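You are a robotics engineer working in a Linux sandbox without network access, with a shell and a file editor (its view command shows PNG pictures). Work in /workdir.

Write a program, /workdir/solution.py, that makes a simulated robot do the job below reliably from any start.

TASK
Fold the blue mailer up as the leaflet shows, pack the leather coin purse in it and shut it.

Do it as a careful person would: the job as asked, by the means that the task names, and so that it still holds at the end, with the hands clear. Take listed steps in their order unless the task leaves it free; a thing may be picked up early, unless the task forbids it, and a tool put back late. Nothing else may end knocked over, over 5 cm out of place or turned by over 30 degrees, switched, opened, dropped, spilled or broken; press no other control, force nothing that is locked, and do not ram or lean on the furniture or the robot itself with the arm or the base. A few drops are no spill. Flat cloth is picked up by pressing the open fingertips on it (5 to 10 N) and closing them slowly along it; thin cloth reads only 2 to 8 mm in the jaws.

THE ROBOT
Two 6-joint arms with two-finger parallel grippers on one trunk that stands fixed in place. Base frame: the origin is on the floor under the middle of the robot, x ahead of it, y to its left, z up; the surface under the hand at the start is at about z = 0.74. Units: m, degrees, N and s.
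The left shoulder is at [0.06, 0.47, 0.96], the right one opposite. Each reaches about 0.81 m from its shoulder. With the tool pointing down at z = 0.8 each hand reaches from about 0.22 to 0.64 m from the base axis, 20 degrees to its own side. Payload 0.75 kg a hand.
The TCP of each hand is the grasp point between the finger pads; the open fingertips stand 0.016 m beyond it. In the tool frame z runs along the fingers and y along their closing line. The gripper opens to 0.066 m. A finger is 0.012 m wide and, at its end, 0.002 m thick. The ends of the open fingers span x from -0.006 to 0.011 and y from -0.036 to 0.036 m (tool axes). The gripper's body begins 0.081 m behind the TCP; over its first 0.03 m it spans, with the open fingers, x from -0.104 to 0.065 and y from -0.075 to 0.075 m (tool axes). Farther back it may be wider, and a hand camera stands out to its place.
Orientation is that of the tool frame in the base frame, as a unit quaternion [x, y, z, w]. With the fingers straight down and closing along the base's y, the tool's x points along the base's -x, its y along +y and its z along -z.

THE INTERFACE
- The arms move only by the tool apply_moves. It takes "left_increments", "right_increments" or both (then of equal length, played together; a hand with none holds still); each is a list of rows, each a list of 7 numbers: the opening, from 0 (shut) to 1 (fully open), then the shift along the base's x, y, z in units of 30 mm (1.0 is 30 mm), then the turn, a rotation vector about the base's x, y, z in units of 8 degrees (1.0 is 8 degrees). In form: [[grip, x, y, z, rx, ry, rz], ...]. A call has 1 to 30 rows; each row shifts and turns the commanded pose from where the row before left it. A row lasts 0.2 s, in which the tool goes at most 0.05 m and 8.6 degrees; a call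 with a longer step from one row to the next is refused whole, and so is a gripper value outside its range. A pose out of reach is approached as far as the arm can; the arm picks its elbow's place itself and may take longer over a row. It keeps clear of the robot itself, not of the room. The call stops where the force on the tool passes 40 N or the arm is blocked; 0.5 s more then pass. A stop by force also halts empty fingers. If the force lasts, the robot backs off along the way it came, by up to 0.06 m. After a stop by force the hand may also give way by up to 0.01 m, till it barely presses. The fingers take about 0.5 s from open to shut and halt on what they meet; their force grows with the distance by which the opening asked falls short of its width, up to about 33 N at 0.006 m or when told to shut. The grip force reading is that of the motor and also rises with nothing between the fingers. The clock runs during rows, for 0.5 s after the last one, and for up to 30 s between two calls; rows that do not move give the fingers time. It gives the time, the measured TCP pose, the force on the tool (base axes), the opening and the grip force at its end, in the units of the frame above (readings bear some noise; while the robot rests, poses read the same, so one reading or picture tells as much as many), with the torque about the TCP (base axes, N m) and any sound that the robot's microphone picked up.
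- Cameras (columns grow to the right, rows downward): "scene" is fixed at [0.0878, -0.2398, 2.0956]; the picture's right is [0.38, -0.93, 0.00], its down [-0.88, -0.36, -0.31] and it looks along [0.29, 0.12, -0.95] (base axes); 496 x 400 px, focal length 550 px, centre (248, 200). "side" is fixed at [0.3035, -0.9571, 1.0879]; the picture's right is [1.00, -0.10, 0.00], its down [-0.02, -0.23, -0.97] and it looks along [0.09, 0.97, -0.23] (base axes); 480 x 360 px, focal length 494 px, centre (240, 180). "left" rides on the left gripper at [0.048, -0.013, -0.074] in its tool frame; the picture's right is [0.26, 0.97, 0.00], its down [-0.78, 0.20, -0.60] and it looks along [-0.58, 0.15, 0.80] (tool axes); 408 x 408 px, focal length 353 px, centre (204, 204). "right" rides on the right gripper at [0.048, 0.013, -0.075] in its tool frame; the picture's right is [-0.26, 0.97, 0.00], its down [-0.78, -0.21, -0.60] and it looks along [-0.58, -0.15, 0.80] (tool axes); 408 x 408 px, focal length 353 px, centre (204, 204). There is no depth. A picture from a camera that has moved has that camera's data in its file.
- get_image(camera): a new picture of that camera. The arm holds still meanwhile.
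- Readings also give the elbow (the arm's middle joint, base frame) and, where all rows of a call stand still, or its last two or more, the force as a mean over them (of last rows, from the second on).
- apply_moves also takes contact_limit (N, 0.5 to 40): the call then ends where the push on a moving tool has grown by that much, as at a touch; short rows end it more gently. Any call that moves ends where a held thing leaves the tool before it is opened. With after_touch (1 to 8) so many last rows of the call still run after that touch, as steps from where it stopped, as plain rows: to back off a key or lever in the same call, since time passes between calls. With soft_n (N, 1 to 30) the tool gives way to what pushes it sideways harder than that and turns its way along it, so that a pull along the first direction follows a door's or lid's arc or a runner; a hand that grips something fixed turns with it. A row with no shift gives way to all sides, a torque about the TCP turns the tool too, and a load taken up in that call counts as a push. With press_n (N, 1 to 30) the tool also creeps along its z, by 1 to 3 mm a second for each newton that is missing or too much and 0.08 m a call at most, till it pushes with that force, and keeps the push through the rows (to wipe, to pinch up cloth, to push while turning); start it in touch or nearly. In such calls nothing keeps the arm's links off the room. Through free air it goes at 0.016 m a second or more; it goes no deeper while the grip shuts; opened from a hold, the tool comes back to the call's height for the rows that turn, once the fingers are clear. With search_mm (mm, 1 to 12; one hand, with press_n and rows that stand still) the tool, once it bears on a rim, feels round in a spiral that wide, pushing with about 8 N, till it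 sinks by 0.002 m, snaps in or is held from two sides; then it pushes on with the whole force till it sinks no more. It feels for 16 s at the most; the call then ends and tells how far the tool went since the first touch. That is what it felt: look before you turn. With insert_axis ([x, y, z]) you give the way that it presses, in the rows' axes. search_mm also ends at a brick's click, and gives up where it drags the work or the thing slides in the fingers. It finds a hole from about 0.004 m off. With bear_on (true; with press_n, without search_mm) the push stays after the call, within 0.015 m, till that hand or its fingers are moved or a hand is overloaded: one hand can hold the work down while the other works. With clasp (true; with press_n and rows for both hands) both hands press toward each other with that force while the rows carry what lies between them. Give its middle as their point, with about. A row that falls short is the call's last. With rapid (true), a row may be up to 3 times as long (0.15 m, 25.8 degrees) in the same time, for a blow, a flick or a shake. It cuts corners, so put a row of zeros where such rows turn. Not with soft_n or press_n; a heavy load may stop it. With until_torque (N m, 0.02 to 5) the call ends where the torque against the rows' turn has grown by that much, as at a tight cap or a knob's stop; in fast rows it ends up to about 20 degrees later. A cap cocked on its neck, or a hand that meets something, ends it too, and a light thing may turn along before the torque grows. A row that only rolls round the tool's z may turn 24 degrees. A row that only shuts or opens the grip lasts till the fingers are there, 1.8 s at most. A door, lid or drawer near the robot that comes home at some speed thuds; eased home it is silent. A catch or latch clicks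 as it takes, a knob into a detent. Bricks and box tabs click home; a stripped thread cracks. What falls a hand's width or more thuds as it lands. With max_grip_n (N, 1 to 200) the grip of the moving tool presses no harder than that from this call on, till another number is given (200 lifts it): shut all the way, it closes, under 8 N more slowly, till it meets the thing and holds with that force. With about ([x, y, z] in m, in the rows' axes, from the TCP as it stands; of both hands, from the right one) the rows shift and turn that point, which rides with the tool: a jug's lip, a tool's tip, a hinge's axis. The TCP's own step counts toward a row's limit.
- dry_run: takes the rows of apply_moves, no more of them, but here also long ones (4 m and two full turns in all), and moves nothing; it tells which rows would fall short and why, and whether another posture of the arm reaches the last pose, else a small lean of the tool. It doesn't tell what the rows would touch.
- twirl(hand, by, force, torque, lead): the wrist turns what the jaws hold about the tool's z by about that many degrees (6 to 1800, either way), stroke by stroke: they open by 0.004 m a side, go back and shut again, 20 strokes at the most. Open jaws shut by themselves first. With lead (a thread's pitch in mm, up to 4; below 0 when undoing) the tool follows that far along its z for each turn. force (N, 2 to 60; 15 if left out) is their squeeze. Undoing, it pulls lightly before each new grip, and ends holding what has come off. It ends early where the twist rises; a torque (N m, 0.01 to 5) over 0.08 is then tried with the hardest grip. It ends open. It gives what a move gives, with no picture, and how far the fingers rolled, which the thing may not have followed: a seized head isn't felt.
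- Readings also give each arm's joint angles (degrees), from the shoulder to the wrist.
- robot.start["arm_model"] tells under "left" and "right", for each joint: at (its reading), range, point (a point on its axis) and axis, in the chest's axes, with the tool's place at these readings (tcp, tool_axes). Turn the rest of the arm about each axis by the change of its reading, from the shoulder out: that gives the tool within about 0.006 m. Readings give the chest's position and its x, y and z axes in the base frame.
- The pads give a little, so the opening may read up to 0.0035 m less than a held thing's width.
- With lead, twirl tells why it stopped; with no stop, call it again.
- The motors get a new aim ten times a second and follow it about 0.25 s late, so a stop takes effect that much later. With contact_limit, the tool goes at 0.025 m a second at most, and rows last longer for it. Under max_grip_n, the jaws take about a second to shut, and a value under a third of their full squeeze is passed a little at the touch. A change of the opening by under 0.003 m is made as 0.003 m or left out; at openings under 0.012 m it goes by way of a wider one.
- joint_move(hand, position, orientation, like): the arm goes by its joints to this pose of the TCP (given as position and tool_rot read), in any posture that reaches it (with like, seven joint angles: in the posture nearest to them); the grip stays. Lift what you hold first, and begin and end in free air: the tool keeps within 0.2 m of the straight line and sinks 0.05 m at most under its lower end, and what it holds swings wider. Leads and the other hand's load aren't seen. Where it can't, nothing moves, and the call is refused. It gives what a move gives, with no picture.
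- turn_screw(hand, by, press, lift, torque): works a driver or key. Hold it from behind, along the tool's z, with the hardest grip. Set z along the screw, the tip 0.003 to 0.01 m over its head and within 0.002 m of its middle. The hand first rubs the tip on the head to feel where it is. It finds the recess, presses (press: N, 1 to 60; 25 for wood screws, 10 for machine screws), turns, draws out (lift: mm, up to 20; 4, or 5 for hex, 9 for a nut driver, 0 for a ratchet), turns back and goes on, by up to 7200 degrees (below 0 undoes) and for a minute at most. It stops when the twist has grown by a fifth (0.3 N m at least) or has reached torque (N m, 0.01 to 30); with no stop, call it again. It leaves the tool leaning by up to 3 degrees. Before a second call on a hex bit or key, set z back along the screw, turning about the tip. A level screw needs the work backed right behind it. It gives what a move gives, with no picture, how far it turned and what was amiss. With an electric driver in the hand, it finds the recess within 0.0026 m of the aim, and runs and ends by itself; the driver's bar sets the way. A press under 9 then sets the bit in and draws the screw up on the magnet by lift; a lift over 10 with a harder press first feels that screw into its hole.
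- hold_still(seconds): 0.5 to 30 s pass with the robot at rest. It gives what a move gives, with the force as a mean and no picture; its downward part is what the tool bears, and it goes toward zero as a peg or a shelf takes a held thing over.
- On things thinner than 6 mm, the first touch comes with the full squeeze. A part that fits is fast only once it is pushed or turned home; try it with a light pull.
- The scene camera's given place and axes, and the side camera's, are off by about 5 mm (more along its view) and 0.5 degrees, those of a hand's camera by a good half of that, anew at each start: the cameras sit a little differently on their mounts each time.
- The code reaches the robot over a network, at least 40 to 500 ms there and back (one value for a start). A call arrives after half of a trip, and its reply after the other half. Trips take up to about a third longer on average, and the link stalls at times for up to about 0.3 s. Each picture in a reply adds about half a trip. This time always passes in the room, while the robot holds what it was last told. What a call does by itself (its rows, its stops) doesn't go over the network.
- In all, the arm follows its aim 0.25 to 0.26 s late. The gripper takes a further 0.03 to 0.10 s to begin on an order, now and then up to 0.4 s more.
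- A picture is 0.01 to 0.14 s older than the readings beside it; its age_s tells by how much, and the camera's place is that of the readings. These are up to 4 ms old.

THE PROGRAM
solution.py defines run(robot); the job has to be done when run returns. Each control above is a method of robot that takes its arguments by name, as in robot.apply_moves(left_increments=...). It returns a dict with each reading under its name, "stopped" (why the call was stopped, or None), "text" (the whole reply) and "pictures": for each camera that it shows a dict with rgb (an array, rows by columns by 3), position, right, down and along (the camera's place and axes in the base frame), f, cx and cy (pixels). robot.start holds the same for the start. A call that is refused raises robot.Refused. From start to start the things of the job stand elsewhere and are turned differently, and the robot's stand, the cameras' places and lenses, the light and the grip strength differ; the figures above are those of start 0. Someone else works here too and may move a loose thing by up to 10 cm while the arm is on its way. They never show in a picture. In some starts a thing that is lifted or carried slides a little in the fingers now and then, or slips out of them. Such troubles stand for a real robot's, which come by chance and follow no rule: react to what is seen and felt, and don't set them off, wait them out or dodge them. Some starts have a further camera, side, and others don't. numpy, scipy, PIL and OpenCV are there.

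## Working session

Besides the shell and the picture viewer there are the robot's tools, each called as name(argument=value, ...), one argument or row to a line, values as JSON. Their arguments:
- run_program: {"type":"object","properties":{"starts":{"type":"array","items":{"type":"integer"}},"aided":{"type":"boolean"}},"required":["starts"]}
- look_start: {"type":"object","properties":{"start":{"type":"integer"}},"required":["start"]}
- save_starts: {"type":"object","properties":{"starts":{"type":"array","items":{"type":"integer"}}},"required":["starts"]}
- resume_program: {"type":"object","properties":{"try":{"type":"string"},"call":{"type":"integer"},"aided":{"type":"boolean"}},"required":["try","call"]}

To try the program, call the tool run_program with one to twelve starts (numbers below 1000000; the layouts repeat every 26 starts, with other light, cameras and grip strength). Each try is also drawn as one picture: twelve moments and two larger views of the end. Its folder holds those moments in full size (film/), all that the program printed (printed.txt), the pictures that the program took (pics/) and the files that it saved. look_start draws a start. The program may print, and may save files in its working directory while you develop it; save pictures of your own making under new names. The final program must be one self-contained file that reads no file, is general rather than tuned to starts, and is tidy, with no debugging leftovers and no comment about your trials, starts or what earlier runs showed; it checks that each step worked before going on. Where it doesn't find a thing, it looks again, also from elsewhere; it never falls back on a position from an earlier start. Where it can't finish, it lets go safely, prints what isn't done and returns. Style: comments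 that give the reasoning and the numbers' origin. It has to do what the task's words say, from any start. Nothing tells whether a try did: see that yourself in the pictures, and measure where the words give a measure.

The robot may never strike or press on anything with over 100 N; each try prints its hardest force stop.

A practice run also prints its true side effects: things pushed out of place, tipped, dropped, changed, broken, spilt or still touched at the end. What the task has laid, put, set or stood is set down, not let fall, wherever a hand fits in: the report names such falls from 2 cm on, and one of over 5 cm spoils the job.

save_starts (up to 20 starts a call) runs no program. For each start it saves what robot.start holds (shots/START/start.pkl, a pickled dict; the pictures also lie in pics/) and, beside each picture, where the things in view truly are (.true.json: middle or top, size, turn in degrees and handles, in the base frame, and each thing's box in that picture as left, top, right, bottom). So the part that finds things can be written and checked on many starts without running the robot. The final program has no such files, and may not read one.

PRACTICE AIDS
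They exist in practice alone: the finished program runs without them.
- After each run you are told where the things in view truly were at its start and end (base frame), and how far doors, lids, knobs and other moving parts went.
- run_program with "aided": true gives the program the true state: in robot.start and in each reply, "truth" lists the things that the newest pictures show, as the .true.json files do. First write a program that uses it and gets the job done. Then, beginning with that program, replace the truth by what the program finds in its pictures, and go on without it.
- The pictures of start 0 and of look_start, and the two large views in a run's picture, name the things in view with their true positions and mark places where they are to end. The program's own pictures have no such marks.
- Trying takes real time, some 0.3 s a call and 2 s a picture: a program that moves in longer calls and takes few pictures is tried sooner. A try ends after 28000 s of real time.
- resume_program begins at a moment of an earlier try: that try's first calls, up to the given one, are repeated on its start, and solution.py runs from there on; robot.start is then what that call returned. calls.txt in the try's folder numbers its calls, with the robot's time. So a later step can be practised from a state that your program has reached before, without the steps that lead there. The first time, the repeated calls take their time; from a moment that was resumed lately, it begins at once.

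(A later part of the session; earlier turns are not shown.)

```bash
cd /workdir && cat src/a_arm.py src/b_model.py
```

```text
import re
from copy import copy
from functools import lru_cache, partial
from itertools import product

import numpy as np
import cv2
from scipy.optimize import least_squares
from scipy.spatial import ConvexHull
from scipy.spatial.transform import Rotation

# Lengths are in mm throughout; only the calls to the robot use metres.
HANDS = ("left", "right")
SIDE = {"left": -1, "right": 1}       # the end of the mailer that each hand is nearer to
TABLE = 740.0
PLATE = (175.0, 960.0)                # the robot keeps its hands out of x and z below these
UP = np.array([0.0, 0.0, 1.0])
TIP = np.array([5.0, 0.0, 16.0])      # middle of the shut fingertips, tool frame
CAMERA = {"left": np.array([48.0, -13, -74]), "right": np.array([48.0, 13, -75])}      # tool frame
CAMERA_AXIS = {"left": np.array([-0.58, 0.15, 0.8]), "right": np.array([-0.58, -0.15, 0.8])}
OPEN = 66.0
STIFFNESS = np.array([150.0, 280.0, 280.0, 25.0, 80.0, 25.0])   # of the joints, N m / rad
SAG = np.array([0, 0.19, 0.15, 0.7, 0.5, 0])                     # degrees per N m of gravity
FRICTION = np.array([0.18, 0.43, 0.45, 0.14, 0.26, 0.2])         # degrees by which a turning joint trails
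FRICTION_PER_LOAD = np.array([0, 0.12, 0, 0, 0, 0])
JOINTS = [0, 1, 3, 4, 5, 6]           # the third of the seven readings is a dummy


class Failed(Exception):
    """A step did not go as planned."""


def unit(v):
    v = np.asarray(v, float)
    return v / np.linalg.norm(v)


def turn(rotvec):
    return cv2.Rodrigues(np.asarray(rotvec, float))[0]


def rotvec(matrix):
    return Rotation.from_matrix(matrix).as_rotvec()


def axes(z, x_hint):
    """Tool orientation with the fingers along z and the camera's side towards x_hint."""
    z = unit(z)
    x = unit(np.asarray(x_hint, float) - z * (z @ x_hint))
    return np.column_stack([x, np.cross(z, x), z])


def sind(a):
    return np.sin(np.radians(a))


def cosd(a):
    return np.cos(np.radians(a))


class Arm:
    def __init__(self, start, name):
        self.name = name
        model = start["arm_model"][name]
        chest = np.array([0.0, 0.0, start["chest position"][2]]) * 1000
        self.q_model = np.radians(model["at"])[JOINTS]
        self.points = np.array(model["point"])[JOINTS] * 1000 + chest
        self.axes = np.array([unit(model["axis"][j]) for j in JOINTS])
        self.limits = np.radians(model["range"])[JOINTS]
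        self.tool = Rotation.from_matrix(np.array(model["tool_axes"]).T).as_matrix()
        self.tip = np.array(model["tcp"]) * 1000 + chest + self.tool @ TIP
        self.offset = np.zeros(6)     # true joint angles minus the read ones
        self.mount = np.zeros(6)      # how the camera sits off its given place: mm and degrees
        self.read(start)
        self.forget_command()
        self.gap = OPEN

    def forward(self, q, jacobian=False):
        R, t = np.eye(3), np.zeros(3)
        points, directions = np.zeros((6, 3)), np.zeros((6, 3))
        for j in range(6):
            points[j], directions[j] = R @ self.points[j] + t, R @ self.axes[j]
            R = R @ turn(self.axes[j] * (q[j] - self.q_model[j]))
            t = points[j] - R @ self.points[j]
        p, R = R @ self.tip + t, R @ self.tool
        if jacobian:
            self.joints = points
            return p, R, np.vstack([np.cross(directions, p - points).T, directions.T])
        return p, R

    def inverse(self, p, R, q):
        scale = np.array([1, 1, 1, 200, 200, 200.0])
        q = q.copy()
        for _ in range(60):
            p1, R1, J = self.forward(q, True)
            error = np.r_[p - p1, rotvec(R @ R1.T)] * scale
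            if np.abs(error).max() < 0.01:
                break
            J = J * scale[:, None]
            step = np.linalg.solve(J.T @ J + 4 * np.eye(6), J.T @ error)
            q += step * min(1, 0.3 / np.abs(step).max())
        return q

    def solve(self, p, R):
        """True joint angles for a pose, with the wrist bent the way that keeps it off its limits."""
        bearing = np.arctan2(p[1] - self.points[0][1], p[0] - self.points[0][0])
        q = self.q_model.copy()
        q[0] += np.sign(self.axes[0][2]) * (bearing - np.arctan2(*(self.tip - self.points[0])[1::-1]))
        p0, R0 = self.forward(q)
        for t in (0.33, 0.67, 1):
            q = self.inverse(p0 + t * (p - p0), turn(t * rotvec(R @ R0.T)) @ R0, q)
        if q[4] < 0:
            q = q * (1, 1, 1, 1, -1, 1) + (0, 0, 0, np.pi, 0, np.pi)
        q[3:] = (q[3:] + np.pi) % (2 * np.pi) - np.pi
        return q

    def reaches(self, p, R, bend=18):
        """Whether a pose can be held with the elbow and the wrist both bent and no joint at its limit."""
        q = self.solve(p, R)
        tip = self.forward(q, True)[0]
        inside = ((q > self.limits[:, 0] + 0.05) & (q < self.limits[:, 1] - 0.05)).all()
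        return inside and np.linalg.norm(tip - p) < 1 and q[4] > np.radians(bend) and np.linalg.norm(self.joints[4] - self.joints[1]) < 585

    def placed(self, q, p):
        """The joint angles that bring the fingertips to p with the wrist joints left as they are."""
        q = q.copy()
        for _ in range(12):
            tip, _, J = self.forward(q, True)
            if np.abs(p - tip).max() < 0.05:
                break
            step = np.linalg.solve(J[:3, :3].T @ J[:3, :3] + 100 * np.eye(3), J[:3, :3].T @ (p - tip))
            q[:3] += step * min(1, 0.3 / np.abs(step).max())
        return q

    def route(self, q0, q1):
        """Poses on a straight line between two postures. The wrist joints turn evenly, so that the wrist
        neither stretches out on the way nor meets its limits."""
        p0, p1 = self.forward(q0)[0], self.forward(q1)[0]
        n = int(max(1, np.ceil(np.linalg.norm(p1 - p0) / 25), np.ceil(np.degrees(np.abs(q1 - q0).max()) / 7)))
        return [self.forward(self.placed(q0 + (q1 - q0) * t, p0 + (p1 - p0) * t)) for t in np.arange(1, n + 1) / n]

    def read(self, reply):
        R = Rotation.from_quat(reply[self.name + "_tool_rot"]).as_matrix()
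        p = np.array(reply[self.name + "_position"]) * 1000 + R @ TIP
        self.q = self.inverse(p, R, np.radians(reply[self.name + "_joint angles"])[JOINTS])
        self.force = np.array(reply[self.name + "_wrist_force"])
        self.width = reply[self.name + "_width"] * 1000

    def forget_command(self):
        self.way, self.push = np.zeros(6), np.zeros(3)
        self.guess_command()

    def guess_command(self):
        """A row that falls short leaves the command where the arm got to."""
        self.aim, self.anchor, self.exact = self.q.copy(), self.q.copy(), False
        self.command = self.forward(self.aim + self.lead())

    def pose(self):
        return self.forward(self.q + self.offset)

    def goal(self):
        return self.forward(self.aim + self.offset)

    def lead(self):
        """How far the command has to lead the joints: their sag under gravity, friction and push."""
        p, R, J = self.forward(self.aim, True)
        shoulder, elbow, wrist = self.joints[[1, 2, 4]]
        load = np.zeros(6)
        for centre, kg, n in (((shoulder + elbow) / 2, 0.8, 2), ((elbow + wrist) / 2, 0.75, 3), (wrist + 90 * R[:, 2], 0.75, 6)):
            load[:n] += (np.cross(centre - self.joints, -9.81e-3 * kg * UP) * J[3:].T).sum(1)[:n]
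        drag = FRICTION + FRICTION_PER_LOAD * np.abs(load)
        return np.radians(self.way * drag - SAG * load) + J[:3].T @ self.push / 1000 / STIFFNESS

    def row(self, p, R, gap, push):
        """The row that brings the true fingertips to (p, R), pushing there with this force."""
        self.push = push
        self.aim = self.inverse(p, R, self.aim + self.offset) - self.offset
        # Play of 0.05 degrees keeps the lead from flipping on a joint that barely moves.
        play = np.radians(0.05)
        moved = np.abs(self.aim - self.anchor) > play
        self.way[moved] = np.sign(self.aim - self.anchor)[moved]
        self.anchor = np.clip(self.anchor, self.aim - play, self.aim + play)
        p1, R1 = self.forward(self.aim + self.lead())
        p0, R0 = self.command
        shift, spin = (p1 - R1 @ TIP) - (p0 - R0 @ TIP), np.degrees(rotvec(R1 @ R0.T))
        scale = min(1, 49 / (np.linalg.norm(shift) + 1e-9), 8.5 / (np.linalg.norm(spin) + 1e-9))
        # The robot counts in 0.1 mm and 0.01 degrees; rounding here keeps both sums alike.
        shift, spin = np.round(shift * scale, 1), np.round(spin * scale, 2)
        R1 = turn(np.radians(spin)) @ R0
        self.command = (p0 - R0 @ TIP + shift + R1 @ TIP, R1)
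        self.gap = gap
        return [float(v) for v in (gap / OPEN, *shift / 30, *spin / 8)]


def glide(start, end, step=20.0, degrees=7.5):
    """Evenly spaced (tip, orientation, gap, push) from start, exclusive, to end."""
    (p0, R0, _, f0), (p1, R1, gap, f1) = start, end
    spin = rotvec(R1 @ R0.T)
    n = int(max(1, np.ceil(np.linalg.norm(p1 - p0) / step), np.ceil(np.degrees(np.linalg.norm(spin)) / degrees)))
    return [(p0 + (p1 - p0) * k / n, turn(spin * k / n) @ R0, gap, f0 + (f1 - f0) * k / n) for k in range(1, n + 1)]


class Rig:
    def __init__(self, robot):
        self.robot = robot
        self.arm = {h: Arm(robot.start, h) for h in HANDS}
        self.reply = robot.start
        self.slipped, self.clicks = False, 0

    def path(self, hand, stops, step):
        arm = self.arm[hand]
        last, rows = (*arm.goal(), arm.gap, arm.push), []
        for stop in stops:
            stop = tuple(stop) + (None,) * (4 - len(stop))
            stop = (np.asarray(stop[0], float),) + tuple(b if a is None else a for a, b in zip(stop[1:], last[1:]))
            rows += glide(last, stop, step)
            last = stop
        return rows

    def move(self, step=20.0, wait=0, grip=None, **stops):
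        """Take the hands through their lists of (tip[, orientation[, gap[, push]]])."""
        paths = {h: self.path(h, s, step) for h, s in stops.items()}
        n = max(map(len, paths.values())) + wait
        done = 0
        while done < n:
            batch = range(done, min(n, done + 30))
            args = {h + "_increments": [self.arm[h].row(*path[min(k, len(path) - 1)]) for k in batch] for h, path in paths.items()}
            if grip:
                args["max_grip_n"] = grip
            self.reply = self.robot.apply_moves(**args)
            for arm in self.arm.values():
                arm.read(self.reply)
            done = batch.stop
            self.clicks += "click" in self.reply["text"]
            stopped = self.reply["stopped"]
            if stopped:
                # A stop resets the command of both arms, so one that was holding has to press anew.
                for h, arm in self.arm.items():
                    paths.setdefault(h, [(*arm.goal(), arm.gap, arm.push)])
                    arm.forget_command()
                if "left the tool" not in stopped:
                    raise Failed("the move was " + stopped)
                # A flap that folds away between the jaws counts as a slip, too: go on from that row.
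                self.slipped = True
                row = re.search(r"row (\d+)", stopped)
                done = min(n - 1, batch.start + int(row[1])) if row else batch.start
            for h in paths:
                if h + " hand out of reach" in self.reply["text"]:
                    self.arm[h].guess_command()
                    raise Failed(f"the {h} hand could not reach")

    def jump(self, hand, p, R):
        """A move by the joints; it also tells exactly which pose the robot is commanded to."""
        arm = self.arm[hand]
        aim = arm.inverse(p, R, arm.q + arm.offset) - arm.offset
        p1, R1 = arm.forward(aim)
        position, quaternion = np.round((p1 - R1 @ TIP) / 1000, 4), Rotation.from_matrix(R1).as_quat()
        self.reply = self.robot.joint_move(hand=hand, position=position.tolist(), orientation=quaternion.tolist())
        arm.read(self.reply)
        arm.forget_command()
        arm.command, arm.exact = (position * 1000 + R1 @ TIP, R1), True

    def picture(self, camera):
        return self.robot.get_image(camera=camera)["pictures"][camera]


# ---------------------------------------------------------------- the mailer
# Coordinates on the flat blank: u runs to the right along the base, v from its middle towards the
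# lid. The outlines were measured in the hand cameras' pictures; the card is 2 mm thick.
def mirrored(half):
    return half + [(-u, v) for u, v in half[::-1] if u]


def make_panels():
    """name: (parent, a point of the crease, direction away from the crease, outline)."""
    panels = {
        "base": (None, (0, 0), (0, 0), mirrored([(87, -51.2), (87, 51.2)])),
        "front": ("base", (0, -51.2), (0, -1), mirrored([(0, -88), (7.4, -91.2), (10.5, -98.6), (84.2, -98.6), (84.2, -51.2)])),
        "back": ("base", (0, 51.2), (0, 1), mirrored([(84.2, 51.2), (84.2, 98.6)])),
        "lid": ("back", (0, 98.6), (0, 1), mirrored([(77.1, 98.6), (77.1, 198.4)])),
        "tuck": ("lid", (0, 198.4), (0, 1), mirrored([(72, 198.4), (72, 219), (70.3, 227), (66, 234), (59, 238.7), (51, 240.3)])),
    }
    ear = [(84.2, 54.2), (126, 54.2), (130, 58), (130, 81), (105, 95.4), (84.2, 96.7)]
    wing = [(77.1, 101.3), (88, 106), (96, 113.3), (106.4, 127.8), (114.8, 143.5), (114.8, 180), (77.1, 192.5)]
    for hand, s in SIDE.items():
        for name, parent, u0, outline in (
                ("front ear", "front", 84.2, [(u, -v) for u, v in ear]),
                ("back ear", "back", 84.2, ear),
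                ("wing", "lid", 77.1, wing),
                ("outer", "base", 87, [(87, -52.2), (134.6, -52.2), (134.6, 52.2), (87, 52.2)]),
                ("top", hand + " outer", 134.6, [(134.6, -48.7), (140.2, -48.7), (140.2, 48.7), (134.6, 48.7)]),
                ("inner", hand + " top", 140.2, [(140.2, -48.4), (185.5, -45.5), (185.5, 45.5), (140.2, 48.4)])):
            panels[hand + " " + name] = (parent, (s * u0, 0), (s, 0), [(s * u, v) for u, v in outline])
    return panels


PANELS = make_panels()


def rim(panel, spacing):
    """Points along a panel's outline, in flat coordinates."""
    corners = np.array([(u, v, 0.0) for u, v in PANELS[panel][3]])
    return np.vstack([np.linspace(a, b, int(np.linalg.norm(b - a) / spacing) + 1, endpoint=False)
                      for a, b in zip(corners, np.roll(corners, -1, 0))])


def sheet(panel):
    """Points all over a panel, in flat coordinates."""
    outline = np.array(PANELS[panel][3], np.float32)
    (u0, v0), (u1, v1) = outline.min(0), outline.max(0)
    inside = [(u, v, 0.0) for u in np.arange(u0 + 4, u1, 9) for v in np.arange(v0 + 4, v1, 9)
              if cv2.pointPolygonTest(outline, (float(u), float(v)), False) > 0]
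    return np.vstack([rim(panel, 5)] + inside)


SHEETS = {panel: sheet(panel) for panel in PANELS}


class Mailer:
    """Where the mailer lies and how far each crease is folded (degrees, 0 is flat)."""

    def __init__(self, x, y, yaw):
        self.x, self.y, self.yaw = x, y, yaw
        self.fold = dict.fromkeys(list(PANELS)[1:], 0.0)

    def copy(self):
        twin = Mailer(self.x, self.y, self.yaw)
        twin.fold = dict(self.fold)
        return twin

    def frame(self, panel="base", folds=None, parent_frame=None):
        """(R, t) that take a panel's flat coordinates, height from its mid-plane, into the room."""
        parent, crease, away, _ = PANELS[panel]
        if parent is None:
            return turn(UP * np.radians(self.yaw)), np.array([self.x, self.y, TABLE + 1])
        R, t = parent_frame or self.frame(parent, folds)
        angle = (folds or {}).get(panel, self.fold[panel])
        hinge, crease = turn(np.radians(angle) * np.array([away[1], -away[0], 0.0])), np.array([*crease, 0.0])
        return R @ hinge, t + R @ (crease - hinge @ crease)

    def frames(self):
        frames = {}
        for panel, (parent, *_) in PANELS.items():
            frames[panel] = self.frame(panel, None, frames.get(parent))
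        return frames

    def at(self, u, v, height, panel="base", folds=None):
        R, t = self.frame(panel, folds)
        return t + R @ (u, v, height)

    def polygons(self):
        return [np.array(PANELS[panel][3]) @ R[:, :2].T + t for panel, (R, t) in self.frames().items()]

    def cloud(self):
        return np.vstack([SHEETS[panel] @ R.T + t for panel, (R, t) in self.frames().items()])


# ---------------------------------------------------------------- the hand's shape
def block(*spans):
    return np.array(np.meshgrid(*spans), float).reshape(3, -1).T


@lru_cache(None)
def hand_parts(gap):
    """(corners, face equations) of convex pieces that cover the hand, from its fingertips in tool axes."""
    finger = np.array([(0, 0, 16), (10, 0, 16), (0, 2, 16), (10, 2, 16), (-28, 5, -50), (20, 4, -29), (-28, 33, -50),
                       (20, 23, -29), (-25, 5, -70), (20, 5, -70), (-25, 42, -70), (20, 42, -70)]) + (0, gap / 2, 0)
    parts = [finger, finger * (1, -1, 1),
             block((-30, 25), (-75, 75), (-111, -70)),      # the fingers' rail
             block((-104, -25), (-23, 23), (-135, -81)),    # a bracket on the far side
             block((25, 65), (-28, 28), (-111, -66)),       # the camera
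             block((-45, 45), (-35, 35), (-200, -111))]     # motor and wrist
    return [(part - TIP, ConvexHull(part - TIP).equations) for part in parts]


def hand_cloud(p, R, gap):
    points = [(part[:, None] * t + part * (1 - t)).reshape(-1, 3) for part, _ in hand_parts(round(gap)) for t in (0.2, 0.5)]
    return np.unique(np.vstack(points).round(), axis=0) @ R.T + p


def clearance(cloud, p, R, gap):
    """How far the hand is from the cloud, the table and the robot's own base plate."""
    parts = hand_parts(round(gap))
    local = (cloud - p) @ R
    local = local[(np.abs(local - (-25, 0, -95)) < (125, 110, 135)).all(1)]
    room = [(local @ faces[:, :3].T + faces[:, 3]).max(1).min(initial=25.0) - 1 for _, faces in parts]
    corners = np.vstack([part for part, _ in parts]) @ R.T + p
    return min(*room, corners[:, 2].min() - TABLE, np.maximum(corners[:, 0] - PLATE[0], corners[:, 2] - PLATE[1]).min())
```

```bash
cd /workdir && cat src/c_vision.py
```

```text
# ---------------------------------------------------------------- seeing
NAMES = list(PANELS)
LEAST = {"lid": -60, "tuck": -30, "left wing": -30, "right wing": -30}     # the table stops the others
FINGERTIP = np.array([(-10.8, 35.4, -13.1), (-0.5, 32.5, 15.3), (9.4, 32.8, 16.0), (13.0, 45.6, -6.2)])   # outline, tool frame
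PURSE = block((-50, 50), (-23, 23), (4, 22))     # its bulk without the rounded edges


def rigid(R, t):
    return np.vstack([np.column_stack([R, t]), (0, 0, 0, 1)])


def nudge(change, about):
    """The rigid motion for a shift (mm) and a turn (degrees) about a point."""
    R = turn(np.radians(change[3:]))
    return rigid(R, change[:3] + about - R @ about)


class View:
    """A picture and where it was taken from."""

    def __init__(self, picture, correction):
        R = Rotation.from_matrix(np.column_stack([picture[k] for k in ("right", "down", "along")])).as_matrix()
        self.given = rigid(R, np.array(picture["position"]) * 1000)
        self.place = correction @ self.given
        self.f, self.centre = picture["f"], np.array([picture["cx"], picture["cy"]]) - 0.5
        self.rgb = cv2.GaussianBlur(np.asarray(picture["rgb"], np.float32), (0, 0), 0.6)
        red, green, blue = cv2.split(self.rgb)
        self.blue, self.shade = blue - red, np.log(green + blue + 20)
        tint = self.blue / (blue + red + 20)
        # With the colour cast taken out, the tint is -0.17 on the wood, -0.31 on the purse and 0.34 on the
        # card. The robot is grey: where a pixel is neither card nor wood, nothing is concluded from it.
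        wood = (tint < -0.05) & (red > 70)
        self.tint = tint - (np.clip(np.median(tint[wood]) + 0.17, -0.07, 0.07) if wood.mean() > 0.05 else 0)
        self.card = (self.tint > 0.24).astype(np.float32) - (self.tint < -0.085)
        hue = (red - green) / np.maximum(red - blue, 1)      # 0.55 on the purse; yellow is 0.1, red 0.8
        orange = (self.tint < -0.245) & (np.abs(hue - 0.53) < 0.18) & (red > 50)
        self.orange = np.where(orange, 1, -0.5 * np.abs(self.card)).astype(np.float32)

    def project(self, points):
        local = (points - self.place[:3, 3]) @ self.place[:3, :3]
        return self.centre + self.f * local[..., :2] / np.maximum(local[..., 2:], 1)

    def rays(self, pixels):
        flat = (pixels - self.centre) / self.f
        return flat @ self.place[:3, :2].T + self.place[:3, 2]

    def sample(self, channel, pixels):
        return cv2.remap(channel, pixels.astype(np.float32), None, cv2.INTER_LINEAR)

    def ground(self, channel, xs, ys, z=TABLE):
        """A channel as seen on a level plane: rows run along x, columns along y."""
        return self.sample(channel, self.project(block(ys, xs, [z])[:, [1, 0, 2]].reshape(len(xs), len(ys), 3)))


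def paint(image, polygons, value):
    for polygon in polygons:
        cv2.fillPoly(image, [np.round(np.clip(polygon, -2000, 2000) * 16).astype(np.int32)], value, shift=4)
    return image


def locate(view, evidence, shape, near, reach, yaws, cell):
    """Slide and turn a shape over the table till it covers the most evidence.

    shape(yaw) gives its polygons about its own origin. Returns x, y, yaw and the share that agrees."""
    eye = view.place[:3, 3]
    def cast(polygon):
        points = polygon + (*near, TABLE)
        return (eye + (points - eye) * ((eye[2] - TABLE) / np.maximum(eye[2] - points[:, 2:], 30)))[:, :2] - near
    shadows = {yaw: [cast(polygon) / cell for polygon in shape(yaw)] for yaw in yaws}
    corners = np.vstack([polygon for shadow in shadows.values() for polygon in shadow])
    low, high, steps = np.floor(corners.min(0)).astype(int) - 1, np.ceil(corners.max(0)).astype(int) + 2, int(reach / cell)
    seen = view.ground(evidence, *(near[k] + cell * np.arange(low[k] - steps, high[k] + steps) for k in (0, 1)))
    best = (-np.inf,)
    for yaw, shadow in shadows.items():
        template = paint(np.zeros(high - low, np.float32), [(polygon - low)[:, ::-1] for polygon in shadow], 1)
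        _, score, _, (column, row) = cv2.minMaxLoc(cv2.matchTemplate(seen, template, cv2.TM_CCORR))
        best = max(best, (score, near[0] + (row - steps) * cell, near[1] + (column - steps) * cell, yaw, score / template.sum()))
    return best[1:]


def mailer_shape(mailer):
    def shape(yaw):
        m = Mailer(0, 0, yaw)
        m.fold = mailer.fold
        return [polygon - TABLE * UP for polygon in m.polygons()]
    return shape


def purse_shape(yaw):
    corners = PURSE @ turn(UP * np.radians(yaw)).T
    return [corners[list(face)] for face in ((0, 2, 6, 4), (1, 3, 7, 5), (0, 1, 3, 2), (4, 5, 7, 6), (0, 1, 5, 4), (2, 3, 7, 6))]


def make_edges():
    """Points on all outlines: panel number, flat position and the direction out of the panel."""
    rows = []
    for number, panel in enumerate(NAMES):
        corners = np.array(PANELS[panel][3], np.float32)
        sense = np.sign(cv2.contourArea(corners, True))
        for a, b in zip(corners, np.roll(corners, -1, 0)):
            n, (du, dv) = int(np.linalg.norm(b - a) / 4.5), unit(b - a)
            rows += [(number, *(a + (b - a) * (k + 0.5) / n), 0, sense * dv, -sense * du, 0) for k in range(n if n > 1 else 0)]
    rows = np.array(rows)
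    return rows[:, 0].astype(int), rows[:, 1:4], rows[:, 4:]


EDGE_PANEL, EDGE_POINT, EDGE_OUT = make_edges()
CHART_CORNER = np.array([-195, -105])
CHART = np.full((704, 780), -1, np.int16)        # which panel lies where on the blank, two cells to a mm
for _number, _panel in enumerate(NAMES):
    paint(CHART, [2 * (np.array(PANELS[_panel][3]) - CHART_CORNER)], _number)


def ancestors(panel):
    return [panel] + ancestors(PANELS[panel][0]) if panel != "base" else []


def depth_on(number, R, t, eye, rays):
    """How far along each ray a panel is met (infinite for a miss), and which of its faces is seen."""
    origin, rays = (eye - t) @ R, rays @ R
    face = np.sign(origin[2])
    depth = (face - origin[2]) / (rays[:, 2] + 1e-9)
    cells = np.clip(2 * (origin[:2] + depth[:, None] * rays[:, :2] - CHART_CORNER) + 0.5, 0, (779, 703)).astype(int)
    return np.where((CHART[cells[:, 1], cells[:, 0]] == number) & (depth > 0), depth, np.inf), face


class Outline:
    """The mailer's edges as one view should show them."""

    def __init__(self, mailer, view):
        Rs, ts = (np.array(part) for part in zip(*mailer.frames().values()))
        eye = view.place[:3, 3]
        face = np.sign(((eye - ts) * Rs[:, :, 2]).sum(1))
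        def first_hit(rays):
            depth = np.array([depth_on(number, R, t, eye, rays)[0] for number, (R, t) in enumerate(zip(Rs, ts))])
            return depth.argmin(0), depth.min(0)
        R = Rs[EDGE_PANEL]
        points = np.einsum("nij,nj->ni", R, EDGE_POINT + face[EDGE_PANEL, None] * UP) + ts[EDGE_PANEL]
        outward = np.einsum("nij,nj->ni", R, EDGE_OUT)
        pixels = view.project(points)
        normals = (view.project(points + np.cross(outward, R[:, :, 2])) - pixels)[:, ::-1] * (1, -1)
        normals *= np.sign(((view.project(points + outward) - pixels) * normals).sum(1, keepdims=True))
        normals /= np.linalg.norm(normals, axis=1, keepdims=True) + 1e-9
        depth = (points - eye) @ view.place[:3, 2]
        keep = (first_hit(view.rays(pixels))[1] > depth - 3) & (np.abs(pixels - view.centre) < view.centre - 4).all(1)
        points, pixels, normals, depth, self.panel = (a[keep] for a in (points, pixels, normals, depth, EDGE_PANEL))
        (inner, inner_depth), (outer, outer_depth), (_, far_depth) = (first_hit(view.rays(pixels + k * normals)) for k in (-2.5, 2.5, 5))
        self.rim = np.isfinite(inner_depth) & np.isinf(outer_depth) & np.isinf(far_depth)
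        angled = (Rs[inner, :, 2] * Rs[outer, :, 2]).sum(1) * face[inner] * face[outer] < cosd(30)
        self.seam = np.isfinite(inner_depth + outer_depth) & (angled | (outer_depth > depth + 15))
        self.view, self.points, self.pixels, self.normals, self.depth = view, points, pixels, normals, depth

    def measure(self, reach):
        """How many pixels outward of each point the picture shows an edge (NaN for none), and how strong."""
        view, steps = self.view, np.arange(-reach - 3, reach + 3.1, 0.5)
        lines = self.pixels[:, None] + steps[:, None] * self.normals[:, None]
        card, blue, shade = (view.sample(channel, lines) for channel in (view.card, view.blue, view.shade))
        fall = np.maximum(blue[:, :-2] - blue[:, 2:], 0) / 25
        step = np.abs(shade[:, :-2] - shade[:, 2:]) / 0.06
        slope = np.where(self.rim[:, None], fall, step)
        expected = (card[:, :-12] > 0.5) & np.where(self.rim[:, None], card[:, 12:] < -0.5, self.seam[:, None] & (card[:, 12:] > 0.5))
        score = np.minimum(slope[:, 5:-5], 3) * expected * (1 - 0.4 * np.abs(steps[6:-6]) / reach) + 0.01 * slope[:, 5:-5] * expected
        around = score.argmax(1)[:, None] + np.arange(1, 10)
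        weights = np.take_along_axis(slope, around, 1) ** 2 + 1e-9
        offset = (weights * steps[around + 1]).sum(1) / weights.sum(1)
        strength = score.max(1)
        return np.where(strength > 0.45, offset, np.nan), strength

    def sensitivity(self):
        """Pixels outward per mm that a point moves in the room."""
        view = self.view
        across = self.normals @ view.place[:3, :2].T * view.f
        return (across - ((self.pixels - view.centre) * self.normals).sum(1)[:, None] * view.place[:3, 2]) / self.depth[:, None]


def fit(mailer, views, doubts, view_doubt, reaches, pose_doubt=(10, 10, 4)):
    """Move the mailer, its creases and, a little, each view till the edges agree (Gauss-Newton).

    doubts: the standard deviation of each crease's angle beforehand; view_doubt: that of a view, as mm
    and degrees about the mailer. Returns the information matrix and each view's count of edges that fit."""
    hinges, n = list(doubts), 3 + len(doubts)
    prior = np.r_[pose_doubt, list(doubts.values()), np.tile(np.repeat(view_doubt, 3), len(views))] ** -2.0
    swings = np.array([[hinge in ancestors(panel) for hinge in hinges] for panel in NAMES])
    total = np.zeros(len(prior))
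    for reach in reaches:
        frames, middle = mailer.frames(), mailer.at(0, 0, 0)
        rows, offsets, spreads, owner = [], [], [], []
        for k, view in enumerate(views):
            outline = Outline(mailer, view)
            if not len(outline.points):
                continue
            offset, _ = outline.measure(reach)
            g = outline.sensitivity()
            moment = np.radians(np.cross(outline.points - middle, g))
            J = np.zeros((len(g), len(prior)))
            J[:, :2], J[:, 2] = g[:, :2], moment[:, 2]
            for column, hinge in enumerate(hinges):
                (R, t), (_, crease, away, _) = frames[hinge], PANELS[hinge]
                arm = outline.points - (t + R @ (*crease, 0))
                J[:, 3 + column] = swings[outline.panel, column] * np.radians(np.cross(arm, g) @ (R @ (away[1], -away[0], 0)))
            J[:, n + 6 * k:n + 6 * k + 6] = -np.hstack([g, moment])
            found = np.isfinite(offset)
            rows.append(J[found])
            offsets.append(offset[found])
            # Neighbouring points share their errors, so each counts for less than its own noise says.
            spreads.append(np.where(outline.rim, 1.2, 3.0)[found])
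            owner.append(np.full(found.sum(), k))
        if not rows:
            return np.diag(prior), np.zeros(len(views), int)
        J, offset, spread, owner = np.vstack(rows), *map(np.concatenate, (offsets, spreads, owner))
        change, scale = np.zeros(len(prior)), max(0.7, reach / 4)
        for width in (3, 1.5, 1, 1):
            weight = 1 / (1 + ((offset - J @ change) / (width * scale)) ** 2) / spread ** 2
            information = J.T @ (J * weight[:, None]) + np.diag(prior)
            change = np.linalg.solve(information, J.T @ (weight * offset) - prior * total)
        total += change
        mailer.x, mailer.y, mailer.yaw = np.array([mailer.x, mailer.y, mailer.yaw]) + change[:3]
        for hinge, by in zip(hinges, change[3:]):
            mailer.fold[hinge] += by
        for k, view in enumerate(views):
            view.place = nudge(change[n + 6 * k:n + 6 * k + 6], middle) @ view.place
    return information, np.bincount(owner[np.abs(offset - J @ change) < 1], minlength=len(views))


class Patches:
    """Scores guesses of the mailer by areas: card should show where it is, wood where it is not, and
    each face should be evenly lit. Unlike edges, this also tells far guesses apart."""

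    def __init__(self, mailer, views):
        self.views, self.known = [], {}
        for view in views:
            middle = mailer.at(0, 40, 30)
            scale = view.f / np.linalg.norm(middle - view.place[:3, 3])
            steps = np.arange(-260, 260, 4.0) * scale
            pixels = (view.project(middle) + block(steps, steps, [0])[:, :2])[None]
            card, shade = (view.sample(channel, pixels)[0] for channel in (view.card, view.shade))
            sure = np.abs(card) > 0.9
            self.views.append((view.place[:3, 3], view.rays(pixels[0, sure]), card[sure] > 0, shade[sure]))

    def cost(self, mailer):
        frames, total = mailer.frames(), 0
        for k, (eye, rays, card, shade) in enumerate(self.views):
            nearest, owner = np.full(len(rays), np.inf), np.zeros(len(rays), int)
            for number, (R, t) in enumerate(frames.values()):
                key = (k, number, R.round(4).tobytes(), t.round(2).tobytes())
                    depth = depth_on(number, R, t, eye, rays)[0]
                    hits = np.flatnonzero(np.isfinite(depth))
                    self.known[key] = hits, depth[hits]
                hits, depth = self.known[key]
                front = depth < nearest[hits]
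                nearest[hits[front]], owner[hits[front]] = depth[front], number
            covered = np.isfinite(nearest)
            owner, shade = owner[covered & card], shade[covered & card]
            mean = np.bincount(owner, shade) / np.maximum(np.bincount(owner), 1)
            total += (covered != card).sum() + 0.6 * np.minimum(((shade - mean[owner]) / 0.2) ** 2, 1).sum()
        return total

    def search(self, mailer, hinges):
        """Try each of these creases all through its range, alone and against the next one out."""
        expected = dict(mailer.fold)
        def cost(folds):
            mailer.fold = folds
            return self.cost(mailer) + 0.05 * sum(abs(folds[h] - expected[h]) for h in hinges)
        moves = [{h: 1} for h in hinges] + [{a: 1, b: -1} for a in hinges for b in hinges if a in ancestors(b)[1:]]
        best = dict(expected)
        for steps in (np.arange(-120, 121, 6), np.arange(-40, 41, 4), np.arange(-6, 7, 2)):
            for move in moves:
                guesses = [{**best, **{h: best[h] + sense * step for h, sense in move.items()}} for step in steps]
                best = min([best] + [g for g in guesses if all(LEAST.get(h, -6) <= g[h] <= 130 for h in move)], key=cost)
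        mailer.fold = best


def track(mailer, views, loose):
    """The mailer as the views show it. loose: the creases that may be far from what is expected."""
    mailer, patches = mailer.copy(), Patches(mailer, views)
    patches.search(mailer, loose)
    moved = mailer.copy()
    moved.x, moved.y, moved.yaw, _ = locate(views[0], views[0].card, mailer_shape(mailer), np.array([mailer.x, mailer.y]), 140,
                                            mailer.yaw + np.arange(-36, 37, 3), 3)
    if patches.cost(moved) < 0.85 * patches.cost(mailer):
        mailer = moved
        patches.search(mailer, loose)
    doubts = {hinge: 8.0 if hinge in loose else 2.0 for hinge in mailer.fold}
    _, counts = fit(mailer, views, doubts, (0.8, 0.2), (8, 5, 3, 2))
    return mailer, counts.sum()


def leaflet_foot(view):
    """Points along the near edge of the white leaflet, if one stands on the table."""
    xs, ys = np.arange(380, 900, 5.0), np.arange(-450, 451, 5.0)
    white = (np.abs(view.tint - 0.03) < 0.1) & (view.rgb[..., 2] > 1.12 * np.median(view.rgb[view.card < 0][:, 2]))
    white = cv2.morphologyEx((view.ground(white.astype(np.float32), xs, ys) > 0.5).astype(np.uint8), cv2.MORPH_CLOSE, np.ones((3, 3)))
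    _, labels, stats, _ = cv2.connectedComponentsWithStats(white)
    large = np.flatnonzero(stats[1:, cv2.CC_STAT_AREA] > 300) + 1
    white = np.isin(labels, large)
    return np.array([(xs[column.argmax()], y, TABLE) for column, y in zip(white.T, ys) if column.any()]).reshape(-1, 3)


def register(mailer, view, reach=60):
    """Correct a view by the flat blank in it. Returns the information on its place, or None."""
    here = np.array([mailer.x, mailer.y])
    x, y, yaw, _ = locate(view, view.card, mailer_shape(mailer), here, reach, mailer.yaw + np.arange(-10, 11, 2), 3)
    view.place = nudge(np.r_[here - (x, y), 0, 0, 0, mailer.yaw - yaw], np.array([x, y, TABLE])) @ view.place
    information, count = fit(mailer, [view], {}, (12, 3), (14, 10, 7, 5, 3, 2), (1e-3,) * 3)
    return information[3:, 3:] if count[0] >= 60 else None


def camera_shift(arm, shots):
    """How far a hand's camera sits from its given place, going by the dark, open fingertips in its
    pictures. shots: (joint readings, view); in their mean the background is even."""
    tools = [rigid(R, p - R @ TIP) for p, R in (arm.forward(q) for q, _ in shots)]
    view = copy(shots[0][1])
    view.place = np.mean([np.linalg.inv(tool) @ v.given for tool, (_, v) in zip(tools, shots)], axis=0)
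    shade = np.mean([np.exp(v.shade) for _, v in shots], axis=0)
    points = np.vstack([np.linspace(a, b, 12)[2:-2] for a, b in zip(FINGERTIP, FINGERTIP[1:])])
    along = np.repeat(np.diff(FINGERTIP, axis=0), 8, axis=0)
    outward = np.cross(along, points - view.place[:3, 3] * (1, 0, 1))
    outward /= np.linalg.norm(outward, axis=1, keepdims=True)
    points, outward = (np.vstack([a, a * (1, -1, 1)]) for a in (points, outward))
    best = np.zeros(3)
    for step, width in ((1.5, 1.2), (0.5, 0.5), (0.15, 0.25)):
        shifts = best + step * block(*[np.arange(-7, 8)] * 3)
        outside, inside = (view.sample(shade, view.project(points + side * outward - shifts[:, None])) for side in (width, -width))
        best = shifts[(outside - inside).sum(1).argmax()]
    return best


def hand_correction(arm, q, offset, mount):
    """From where a hand's camera is read to be to where it is."""
    (p0, R0), (p1, R1) = arm.forward(q), arm.forward(q + offset)
    return rigid(R1, p1) @ nudge(mount, CAMERA[arm.name] - TIP) @ np.linalg.inv(rigid(R0, p0))


def adjust(arms, sightings, middle):
    """Find the joints' offsets and the cameras' mounts that make all views of one blank agree.

    sightings: (hand, joint readings, registered view, its information). Returns the motion that takes
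    the blank from where it was assumed to where it is, and by how much each sighting disagrees."""
    spread = np.r_[15, 15, 3, np.tile(np.repeat((2.0, 3.0, 0.3), (6, 3, 3)), 2)]
    # Beyond its own error, each view has that of the joints' play: about 0.6 mm and 0.12 degrees.
    whiten = [np.linalg.inv(np.linalg.cholesky(np.linalg.inv(information) + np.diag(np.repeat((0.6, 0.12), 3) ** 2)))
              for *_, information in sightings]
    shifts = {h: camera_shift(arms[h], [(q, view) for hand, q, view, _ in sightings if hand == h]) for h in HANDS}
    def unpack(x):
        x = x * spread
        return nudge(np.r_[x[:2], 0, 0, 0, x[2]], middle), {h: (np.radians(v[:6]), v[6:]) for h, v in zip(HANDS, x[3:].reshape(2, 12))}
    def misfits(x):
        blank, parts = unpack(x)
        result = []
        for (hand, q, view, _), W in zip(sightings, whiten):
            T = blank @ view.place @ np.linalg.inv(hand_correction(arms[hand], q, *parts[hand]) @ view.given)
            result.append(W @ np.r_[T[:3, :3] @ middle + T[:3, 3] - middle, np.degrees(rotvec(T[:3, :3]))])
        return np.array(result)
    def residuals(x):
        tips = [mount[:3] + np.cross(np.radians(mount[3:]), TIP - CAMERA[h]) - shifts[h] for h, (_, mount) in unpack(x)[1].items()]
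        return np.r_[(misfits(x) * weights[:, None]).ravel(), np.ravel(tips) / 0.4, x]
    x, weights = np.zeros(len(spread)), np.ones(len(sightings))
    for _ in range(3):
        x = least_squares(residuals, x, method="lm", xtol=1e-3, ftol=1e-3).x
        misfit = np.sqrt((misfits(x) ** 2).mean(1))
        weights = 1 / np.sqrt(1 + (misfit / 2) ** 2)
    blank, parts = unpack(x)
    for hand, (offset, mount) in parts.items():
        arms[hand].offset, arms[hand].mount = offset, mount
    return blank, misfit
```

```bash
cd /workdir && cat src/dev.py src/dev2.py && sed -n 245,292p src/e_steps.py
```

```text
# ---------------- development only
import pickle, os, sys
np.set_printoptions(suppress=True, linewidth=200, precision=1)
RESUME = None
def short(n):
    n = n.replace('blue mailer ', '').replace('lid wing', 'wing').replace('wall top', 'top').replace(' wall', '').replace(' flap', '')
    return {'blue mailer': 'base', 'leather coin purse': 'purse'}.get(n, n)
def load_log(name):
    L = []
    with open(f'/workdir/runs/{name}/log.pkl', 'rb') as f:
        while True:
            try: L.append(pickle.load(f))
            except EOFError: return L
class Spy:
    def __init__(s, robot):
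        s.robot = robot; s.start = robot.start; s.Refused = robot.Refused; s.n = 0; s.ex = None; s.truth = {}; s.fresh = []
        s.out = open('out.txt', 'w'); s.f = open('log.pkl', 'wb'); s.state = None
        if RESUME:
            s.state = pickle.load(open(f'/workdir/runs/{RESUME[0]}/state{RESUME[1]}.pkl', 'rb')); s.n = RESUME[1]
            s.start = s.state['start']; s.truth = s.state['truth']
        pickle.dump(s.start, s.f); s.see(robot.start)
    def see(s, r):
        for t in r.get('truth', []): s.truth[short(t['name'])] = t
        if 'truth' in r: s.fresh = [short(t['name']) for t in r['truth']]
    def __getattr__(s, name):
        def f(**kw):
            try: r = getattr(s.robot, name)(**kw)
            except s.robot.Refused as e: r = dict(refused=str(e))
            s.n += 1
            if 'rig' in s.__dict__: r['arms'] = {h: (a.aim.copy(), a.way.copy(), a.push.copy(), a.lead()) for h, a in s.rig.arm.items()}
            pickle.dump((s.n, name, kw, r), s.f); s.f.flush()
            if 'refused' in r: s.say('REFUSED', name, r['refused'][:200]); raise s.robot.Refused(r['refused'])
            s.see(r)
            if name != 'get_image':
                ex = [l for l in r['text'].split('\n') if l and not l.startswith(('left_', 'right_', 'time_s', 'chest', 'stops so far', 'every row')) and 'joints allow a turn' not in l]
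                if ex and ex != s.ex: s.say('TEXT', str(ex)[:200])
                s.ex = ex
            return r
        return f
    def say(s, *a): print(s.n, *a, file=s.out, flush=True)
    def angles(s):
        ab = lambda n: ''.join(w[0] for w in n.split()).upper() if ' ' in n else n
        return ' '.join(f"{ab(n)}={t['now']:.0f}{'' if n in s.fresh else '?'}" for n, t in sorted(s.truth.items()) if 'now' in t and abs(t['now']) >= 2)
    def mailer(s, old=None):
        b = s.truth['base']; m = Mailer(b['centre'][0] * 1000, b['centre'][1] * 1000, b['yaw'])
        if old and 'base' not in s.fresh: m.x, m.y, m.yaw = old.x, old.y, old.yaw
        for n in m.fold:
            if n in s.truth: m.fold[n] = s.truth[n]['now']
        N = [n for n in m.fold if n in s.fresh]
        def chain(n): return [] if n == 'base' else chain(PANELS[n][0]) + [n]
        H = sorted({a for n in N for a in chain(n) if a not in s.fresh})
        x0 = np.array([m.x, m.y, m.yaw] + [m.fold[n] for n in H], float)
        def res(x):
            m.x, m.y, m.yaw = x[:3]; m.fold.update(zip(H, x[3:])); r = list(0.03 * (x - x0))
            for n in N:
                u, v = PANELS[n][1]; v = v or {'front ear': -74.9, 'back ear': 74.9, 'wing': 148.5}.get(n.split(' ', 1)[-1], 0)
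                r += list(m.at(u, v, 0, n) - np.array(s.truth[n]['pivot']) * 1000)
                if 'inner' in n: r += list(m.at(np.sign(u) * 163, 0, 0, n) - np.array(s.truth[n]['centre']) * 1000)
            return np.array(r)
        if len(N) >= 4 and not b.get('tilt', 0) > 3:
            x = x0.copy()
            for _ in range(6):
                r = res(x); x = x - np.linalg.lstsq(np.array([(res(x + e * .01) - r) / .01 for e in np.eye(len(x))]).T, r, rcond=None)[0]
            res(x)
            for n in H:
                if n in s.truth: s.truth[n] = dict(s.truth[n], now=m.fold[n])
        return m
RESCUE = True
class X(Job):
    """job with logging; the truth only checks (and, with RESCUE, repairs) what the pictures gave"""
    def __init__(s, robot):
        s.sp = Spy(robot); Job.__init__(s, s.sp); s.sp.rig = s.rig; s.tm = None; s.aided = 'truth' in robot.start; s.lf = open('looks.pkl', 'wb'); s.k = 0
        if s.sp.state:
            st = s.sp.state
            for h in HANDS: s.arm[h].__dict__.update(st['arm'][h])
            s.__dict__.update(st['job']); s.m = Mailer(0, 0, 0); s.m.__dict__.update(st['m']); s.rig.clicks = st['clicks']
    def true(s):
        s.raw = s.sp.mailer(s.__dict__.get('raw')); t = s.raw.copy()
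        if 'gauge' not in s.__dict__: s.gauge = (s.m.yaw - t.yaw, np.array([t.x, t.y, 0]), np.array([s.m.x, s.m.y, 0])); s.sp.say('gauge', s.gauge[0], s.gauge[2] - s.gauge[1])
        t.x, t.y, _ = turn(UP * np.radians(s.gauge[0])) @ (np.array([t.x, t.y, 0]) - s.gauge[1]) + s.gauge[2]; t.yaw += s.gauge[0]
        return t
    def view(s, c):
        v = Job.view(s, c); v.cam = c; v.n = s.sp.n; v.place0 = v.place.copy(); return v
    def update(s, views):
        import time
        before, loose, t = s.m.copy(), sorted(s.loose), time.process_time()
        if s.aided: s.tm = s.true()
        pickle.dump(dict(views=[(v.cam, v.n, v.place0) for v in views], before=before.__dict__, loose=loose, truth=s.tm and s.tm.__dict__, fresh=s.sp.fresh, holder=s.holder), s.lf); s.lf.flush()
        d = Job.update(s, views); m, tm = s.m, s.tm
        ab = lambda n: ''.join(w[0] for w in n.split()).upper() if ' ' in n else n
        if not s.aided:
            s.sp.say('look %.0f %.0f %.1f' % (m.x, m.y, m.yaw), ' '.join(f'{ab(n)}={a:.0f}' for n, a in m.fold.items() if abs(a) > 2.5)); return d
        e = np.array([m.x - tm.x, m.y - tm.y, m.yaw - tm.yaw]); bad = {n: m.fold[n] - tm.fold[n] for n in m.fold if abs(m.fold[n] - tm.fold[n]) > 3}
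        s.sp.say('look', e, ' '.join(f'{ab(n)}{a:+.0f}' for n, a in bad.items()), '|', s.sp.angles(), '%.1fs' % (time.process_time() - t))
        if RESCUE and (np.hypot(*e[:2]) > 8 or max(map(abs, bad.values()), default=0) > 8):
            s.sp.say('RESCUE'); m.fold.update({n: tm.fold[n] for n in bad})
            if np.hypot(*e[:2]) > 8: m.x, m.y, m.yaw = tm.x, tm.y, tm.yaw
        return d
    def save(s):
        job = {k: v for k, v in s.__dict__.items() if k in ('loose', 'purse', 'leaflet', 'holder', 'scene_correction', 'places', 'clicked', 'k', 'gauge')}
        pickle.dump(dict(start=s.sp.start, truth=s.sp.truth, arm={h: s.arm[h].__dict__ for h in HANDS}, m=s.m.__dict__, job=job, clicks=s.rig.clicks), open(f'state{s.sp.n}.pkl', 'wb'))
    def note(s, tag, h=None):
        txt = ''
        if h:
            a = s.arm[h]; B = s.m.frame()[0]
            txt = f"{h[0]} at {B.T @ (a.pose()[0] - s.m.at(0, 0, -1))} err {B.T @ (a.pose()[0] - a.goal()[0])} F {np.round(B.T @ a.force)} w{a.width:.1f}"
        if s.aided and h and 'gauge' in s.__dict__:
            m = s.true(); txt += ' ' + s.sp.angles() + ' | %.0f %.0f %.1f ' % (m.x, m.y, m.yaw) + str(s.sp.truth['base'].get('tilt') or '')
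        s.sp.say(tag, txt)

UNTIL = 99
def run(robot):
    j = X(robot)
    try:
        if not j.sp.state:
            j.prepare()
            j.sp.say('places', np.round(j.places).ravel(), *[np.r_[np.degrees(a.offset), a.mount[:3]] for a in j.arm.values()])
            j.look()
        steps = j.steps()
        while j.k < min(UNTIL, len(steps)):
            j.save(); j.sp.say('=====', j.k, steps[j.k][0], 't=%.0f' % j.rig.reply['time_s'])
            j.achieve(*steps[j.k]); j.k += 1
        j.save(); j.sp.say('===== END', 't=%.0f' % j.rig.reply['time_s'])
    except (Failed, robot.Refused) as e:
        j.sp.say('FAILED', e); j.rig.picture('scene')
    except Exception:
        import traceback; j.sp.say(traceback.format_exc())
        rig.move(**{hand: [(p - (overlap + 25) * R[:, 2],)]})
        m.fold[hinge] = back

    def on_lid(self, folds=None, gap=0, back=0.0):
        """The left hand's pinch on the lid, across the left wing."""
        frame = self.m.frame("lid", folds)[0]
        R = axes(frame @ (sind(65), -cosd(65), 0), frame[:, 0])
        return self.m.at(-66, 158, 0, "lid", folds) - back * R[:, 2], R, gap

    def lift_lid(self):
        """Get the far end of the blank off the table, by the left wing."""
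        self.hold("right", -40, -20, 42)
        for attempt in range(5):
            if self.m.at(-80, 191, -1, "left wing")[2] < TABLE + 7:
                self.peel("left", "back", "left wing", (-88, 188.9), (0.315, -0.949), (-1, 0), 30, 24, {"lid": 13})
            else:
                self.fold("left", "back", "left wing", (-83, 191.5), (-1, 0), 40, 70, 12, dwell=3, bends={"lid": 16})
            self.look()
            if self.m.fold["back"] + self.m.fold["lid"] > 25:
                break
        self.rise("right", (0, 0, 30))

    def back_wall(self):
        self.hold("right", 119, -8, 46)
        self.fold("left", "back", "left wing", (-72, 191.5), (-1, 0), 40, 142, 26, gap=0, dwell=20, bends={"lid": 12}, late_roll=20)
        self.rise("right", (0, 0, 20))

    def crease_front(self):
        """Pin the front wall and tip the rest of the box up by the lid: the wall's edge then stays off the table."""
        rig = self.rig
        self.hold("right", 18, -76, 42, -90)
        self.loose |= {"front", "back", "lid"}
        self.go(left=self.on_lid(gap=40, back=70))
        rig.move(wait=1, left=[self.on_lid(gap=40)])
        rig.move(wait=4, left=[self.on_lid()])
        self.note("pinched", "left")
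        lid = self.m.fold["lid"]
        if lid > 4:
            rig.move(wait=8, left=[self.on_lid({"lid": -0.7 * lid - 14})])
            self.note("straight", "left")
            self.m.fold["lid"] = 0
            rig.move(left=[self.on_lid()])
        p, R, _ = self.on_lid()
        pivot, axis = self.m.at(0, -51.2, 0), self.m.frame()[0][:, 0]
        def stop(angle):
            tip = turn(np.radians(angle) * axis)
            return pivot + tip @ (p - pivot), tip @ R
        rig.move(step=10, wait=10, left=[stop(a) for a in np.linspace(4, 40, 10)])
```

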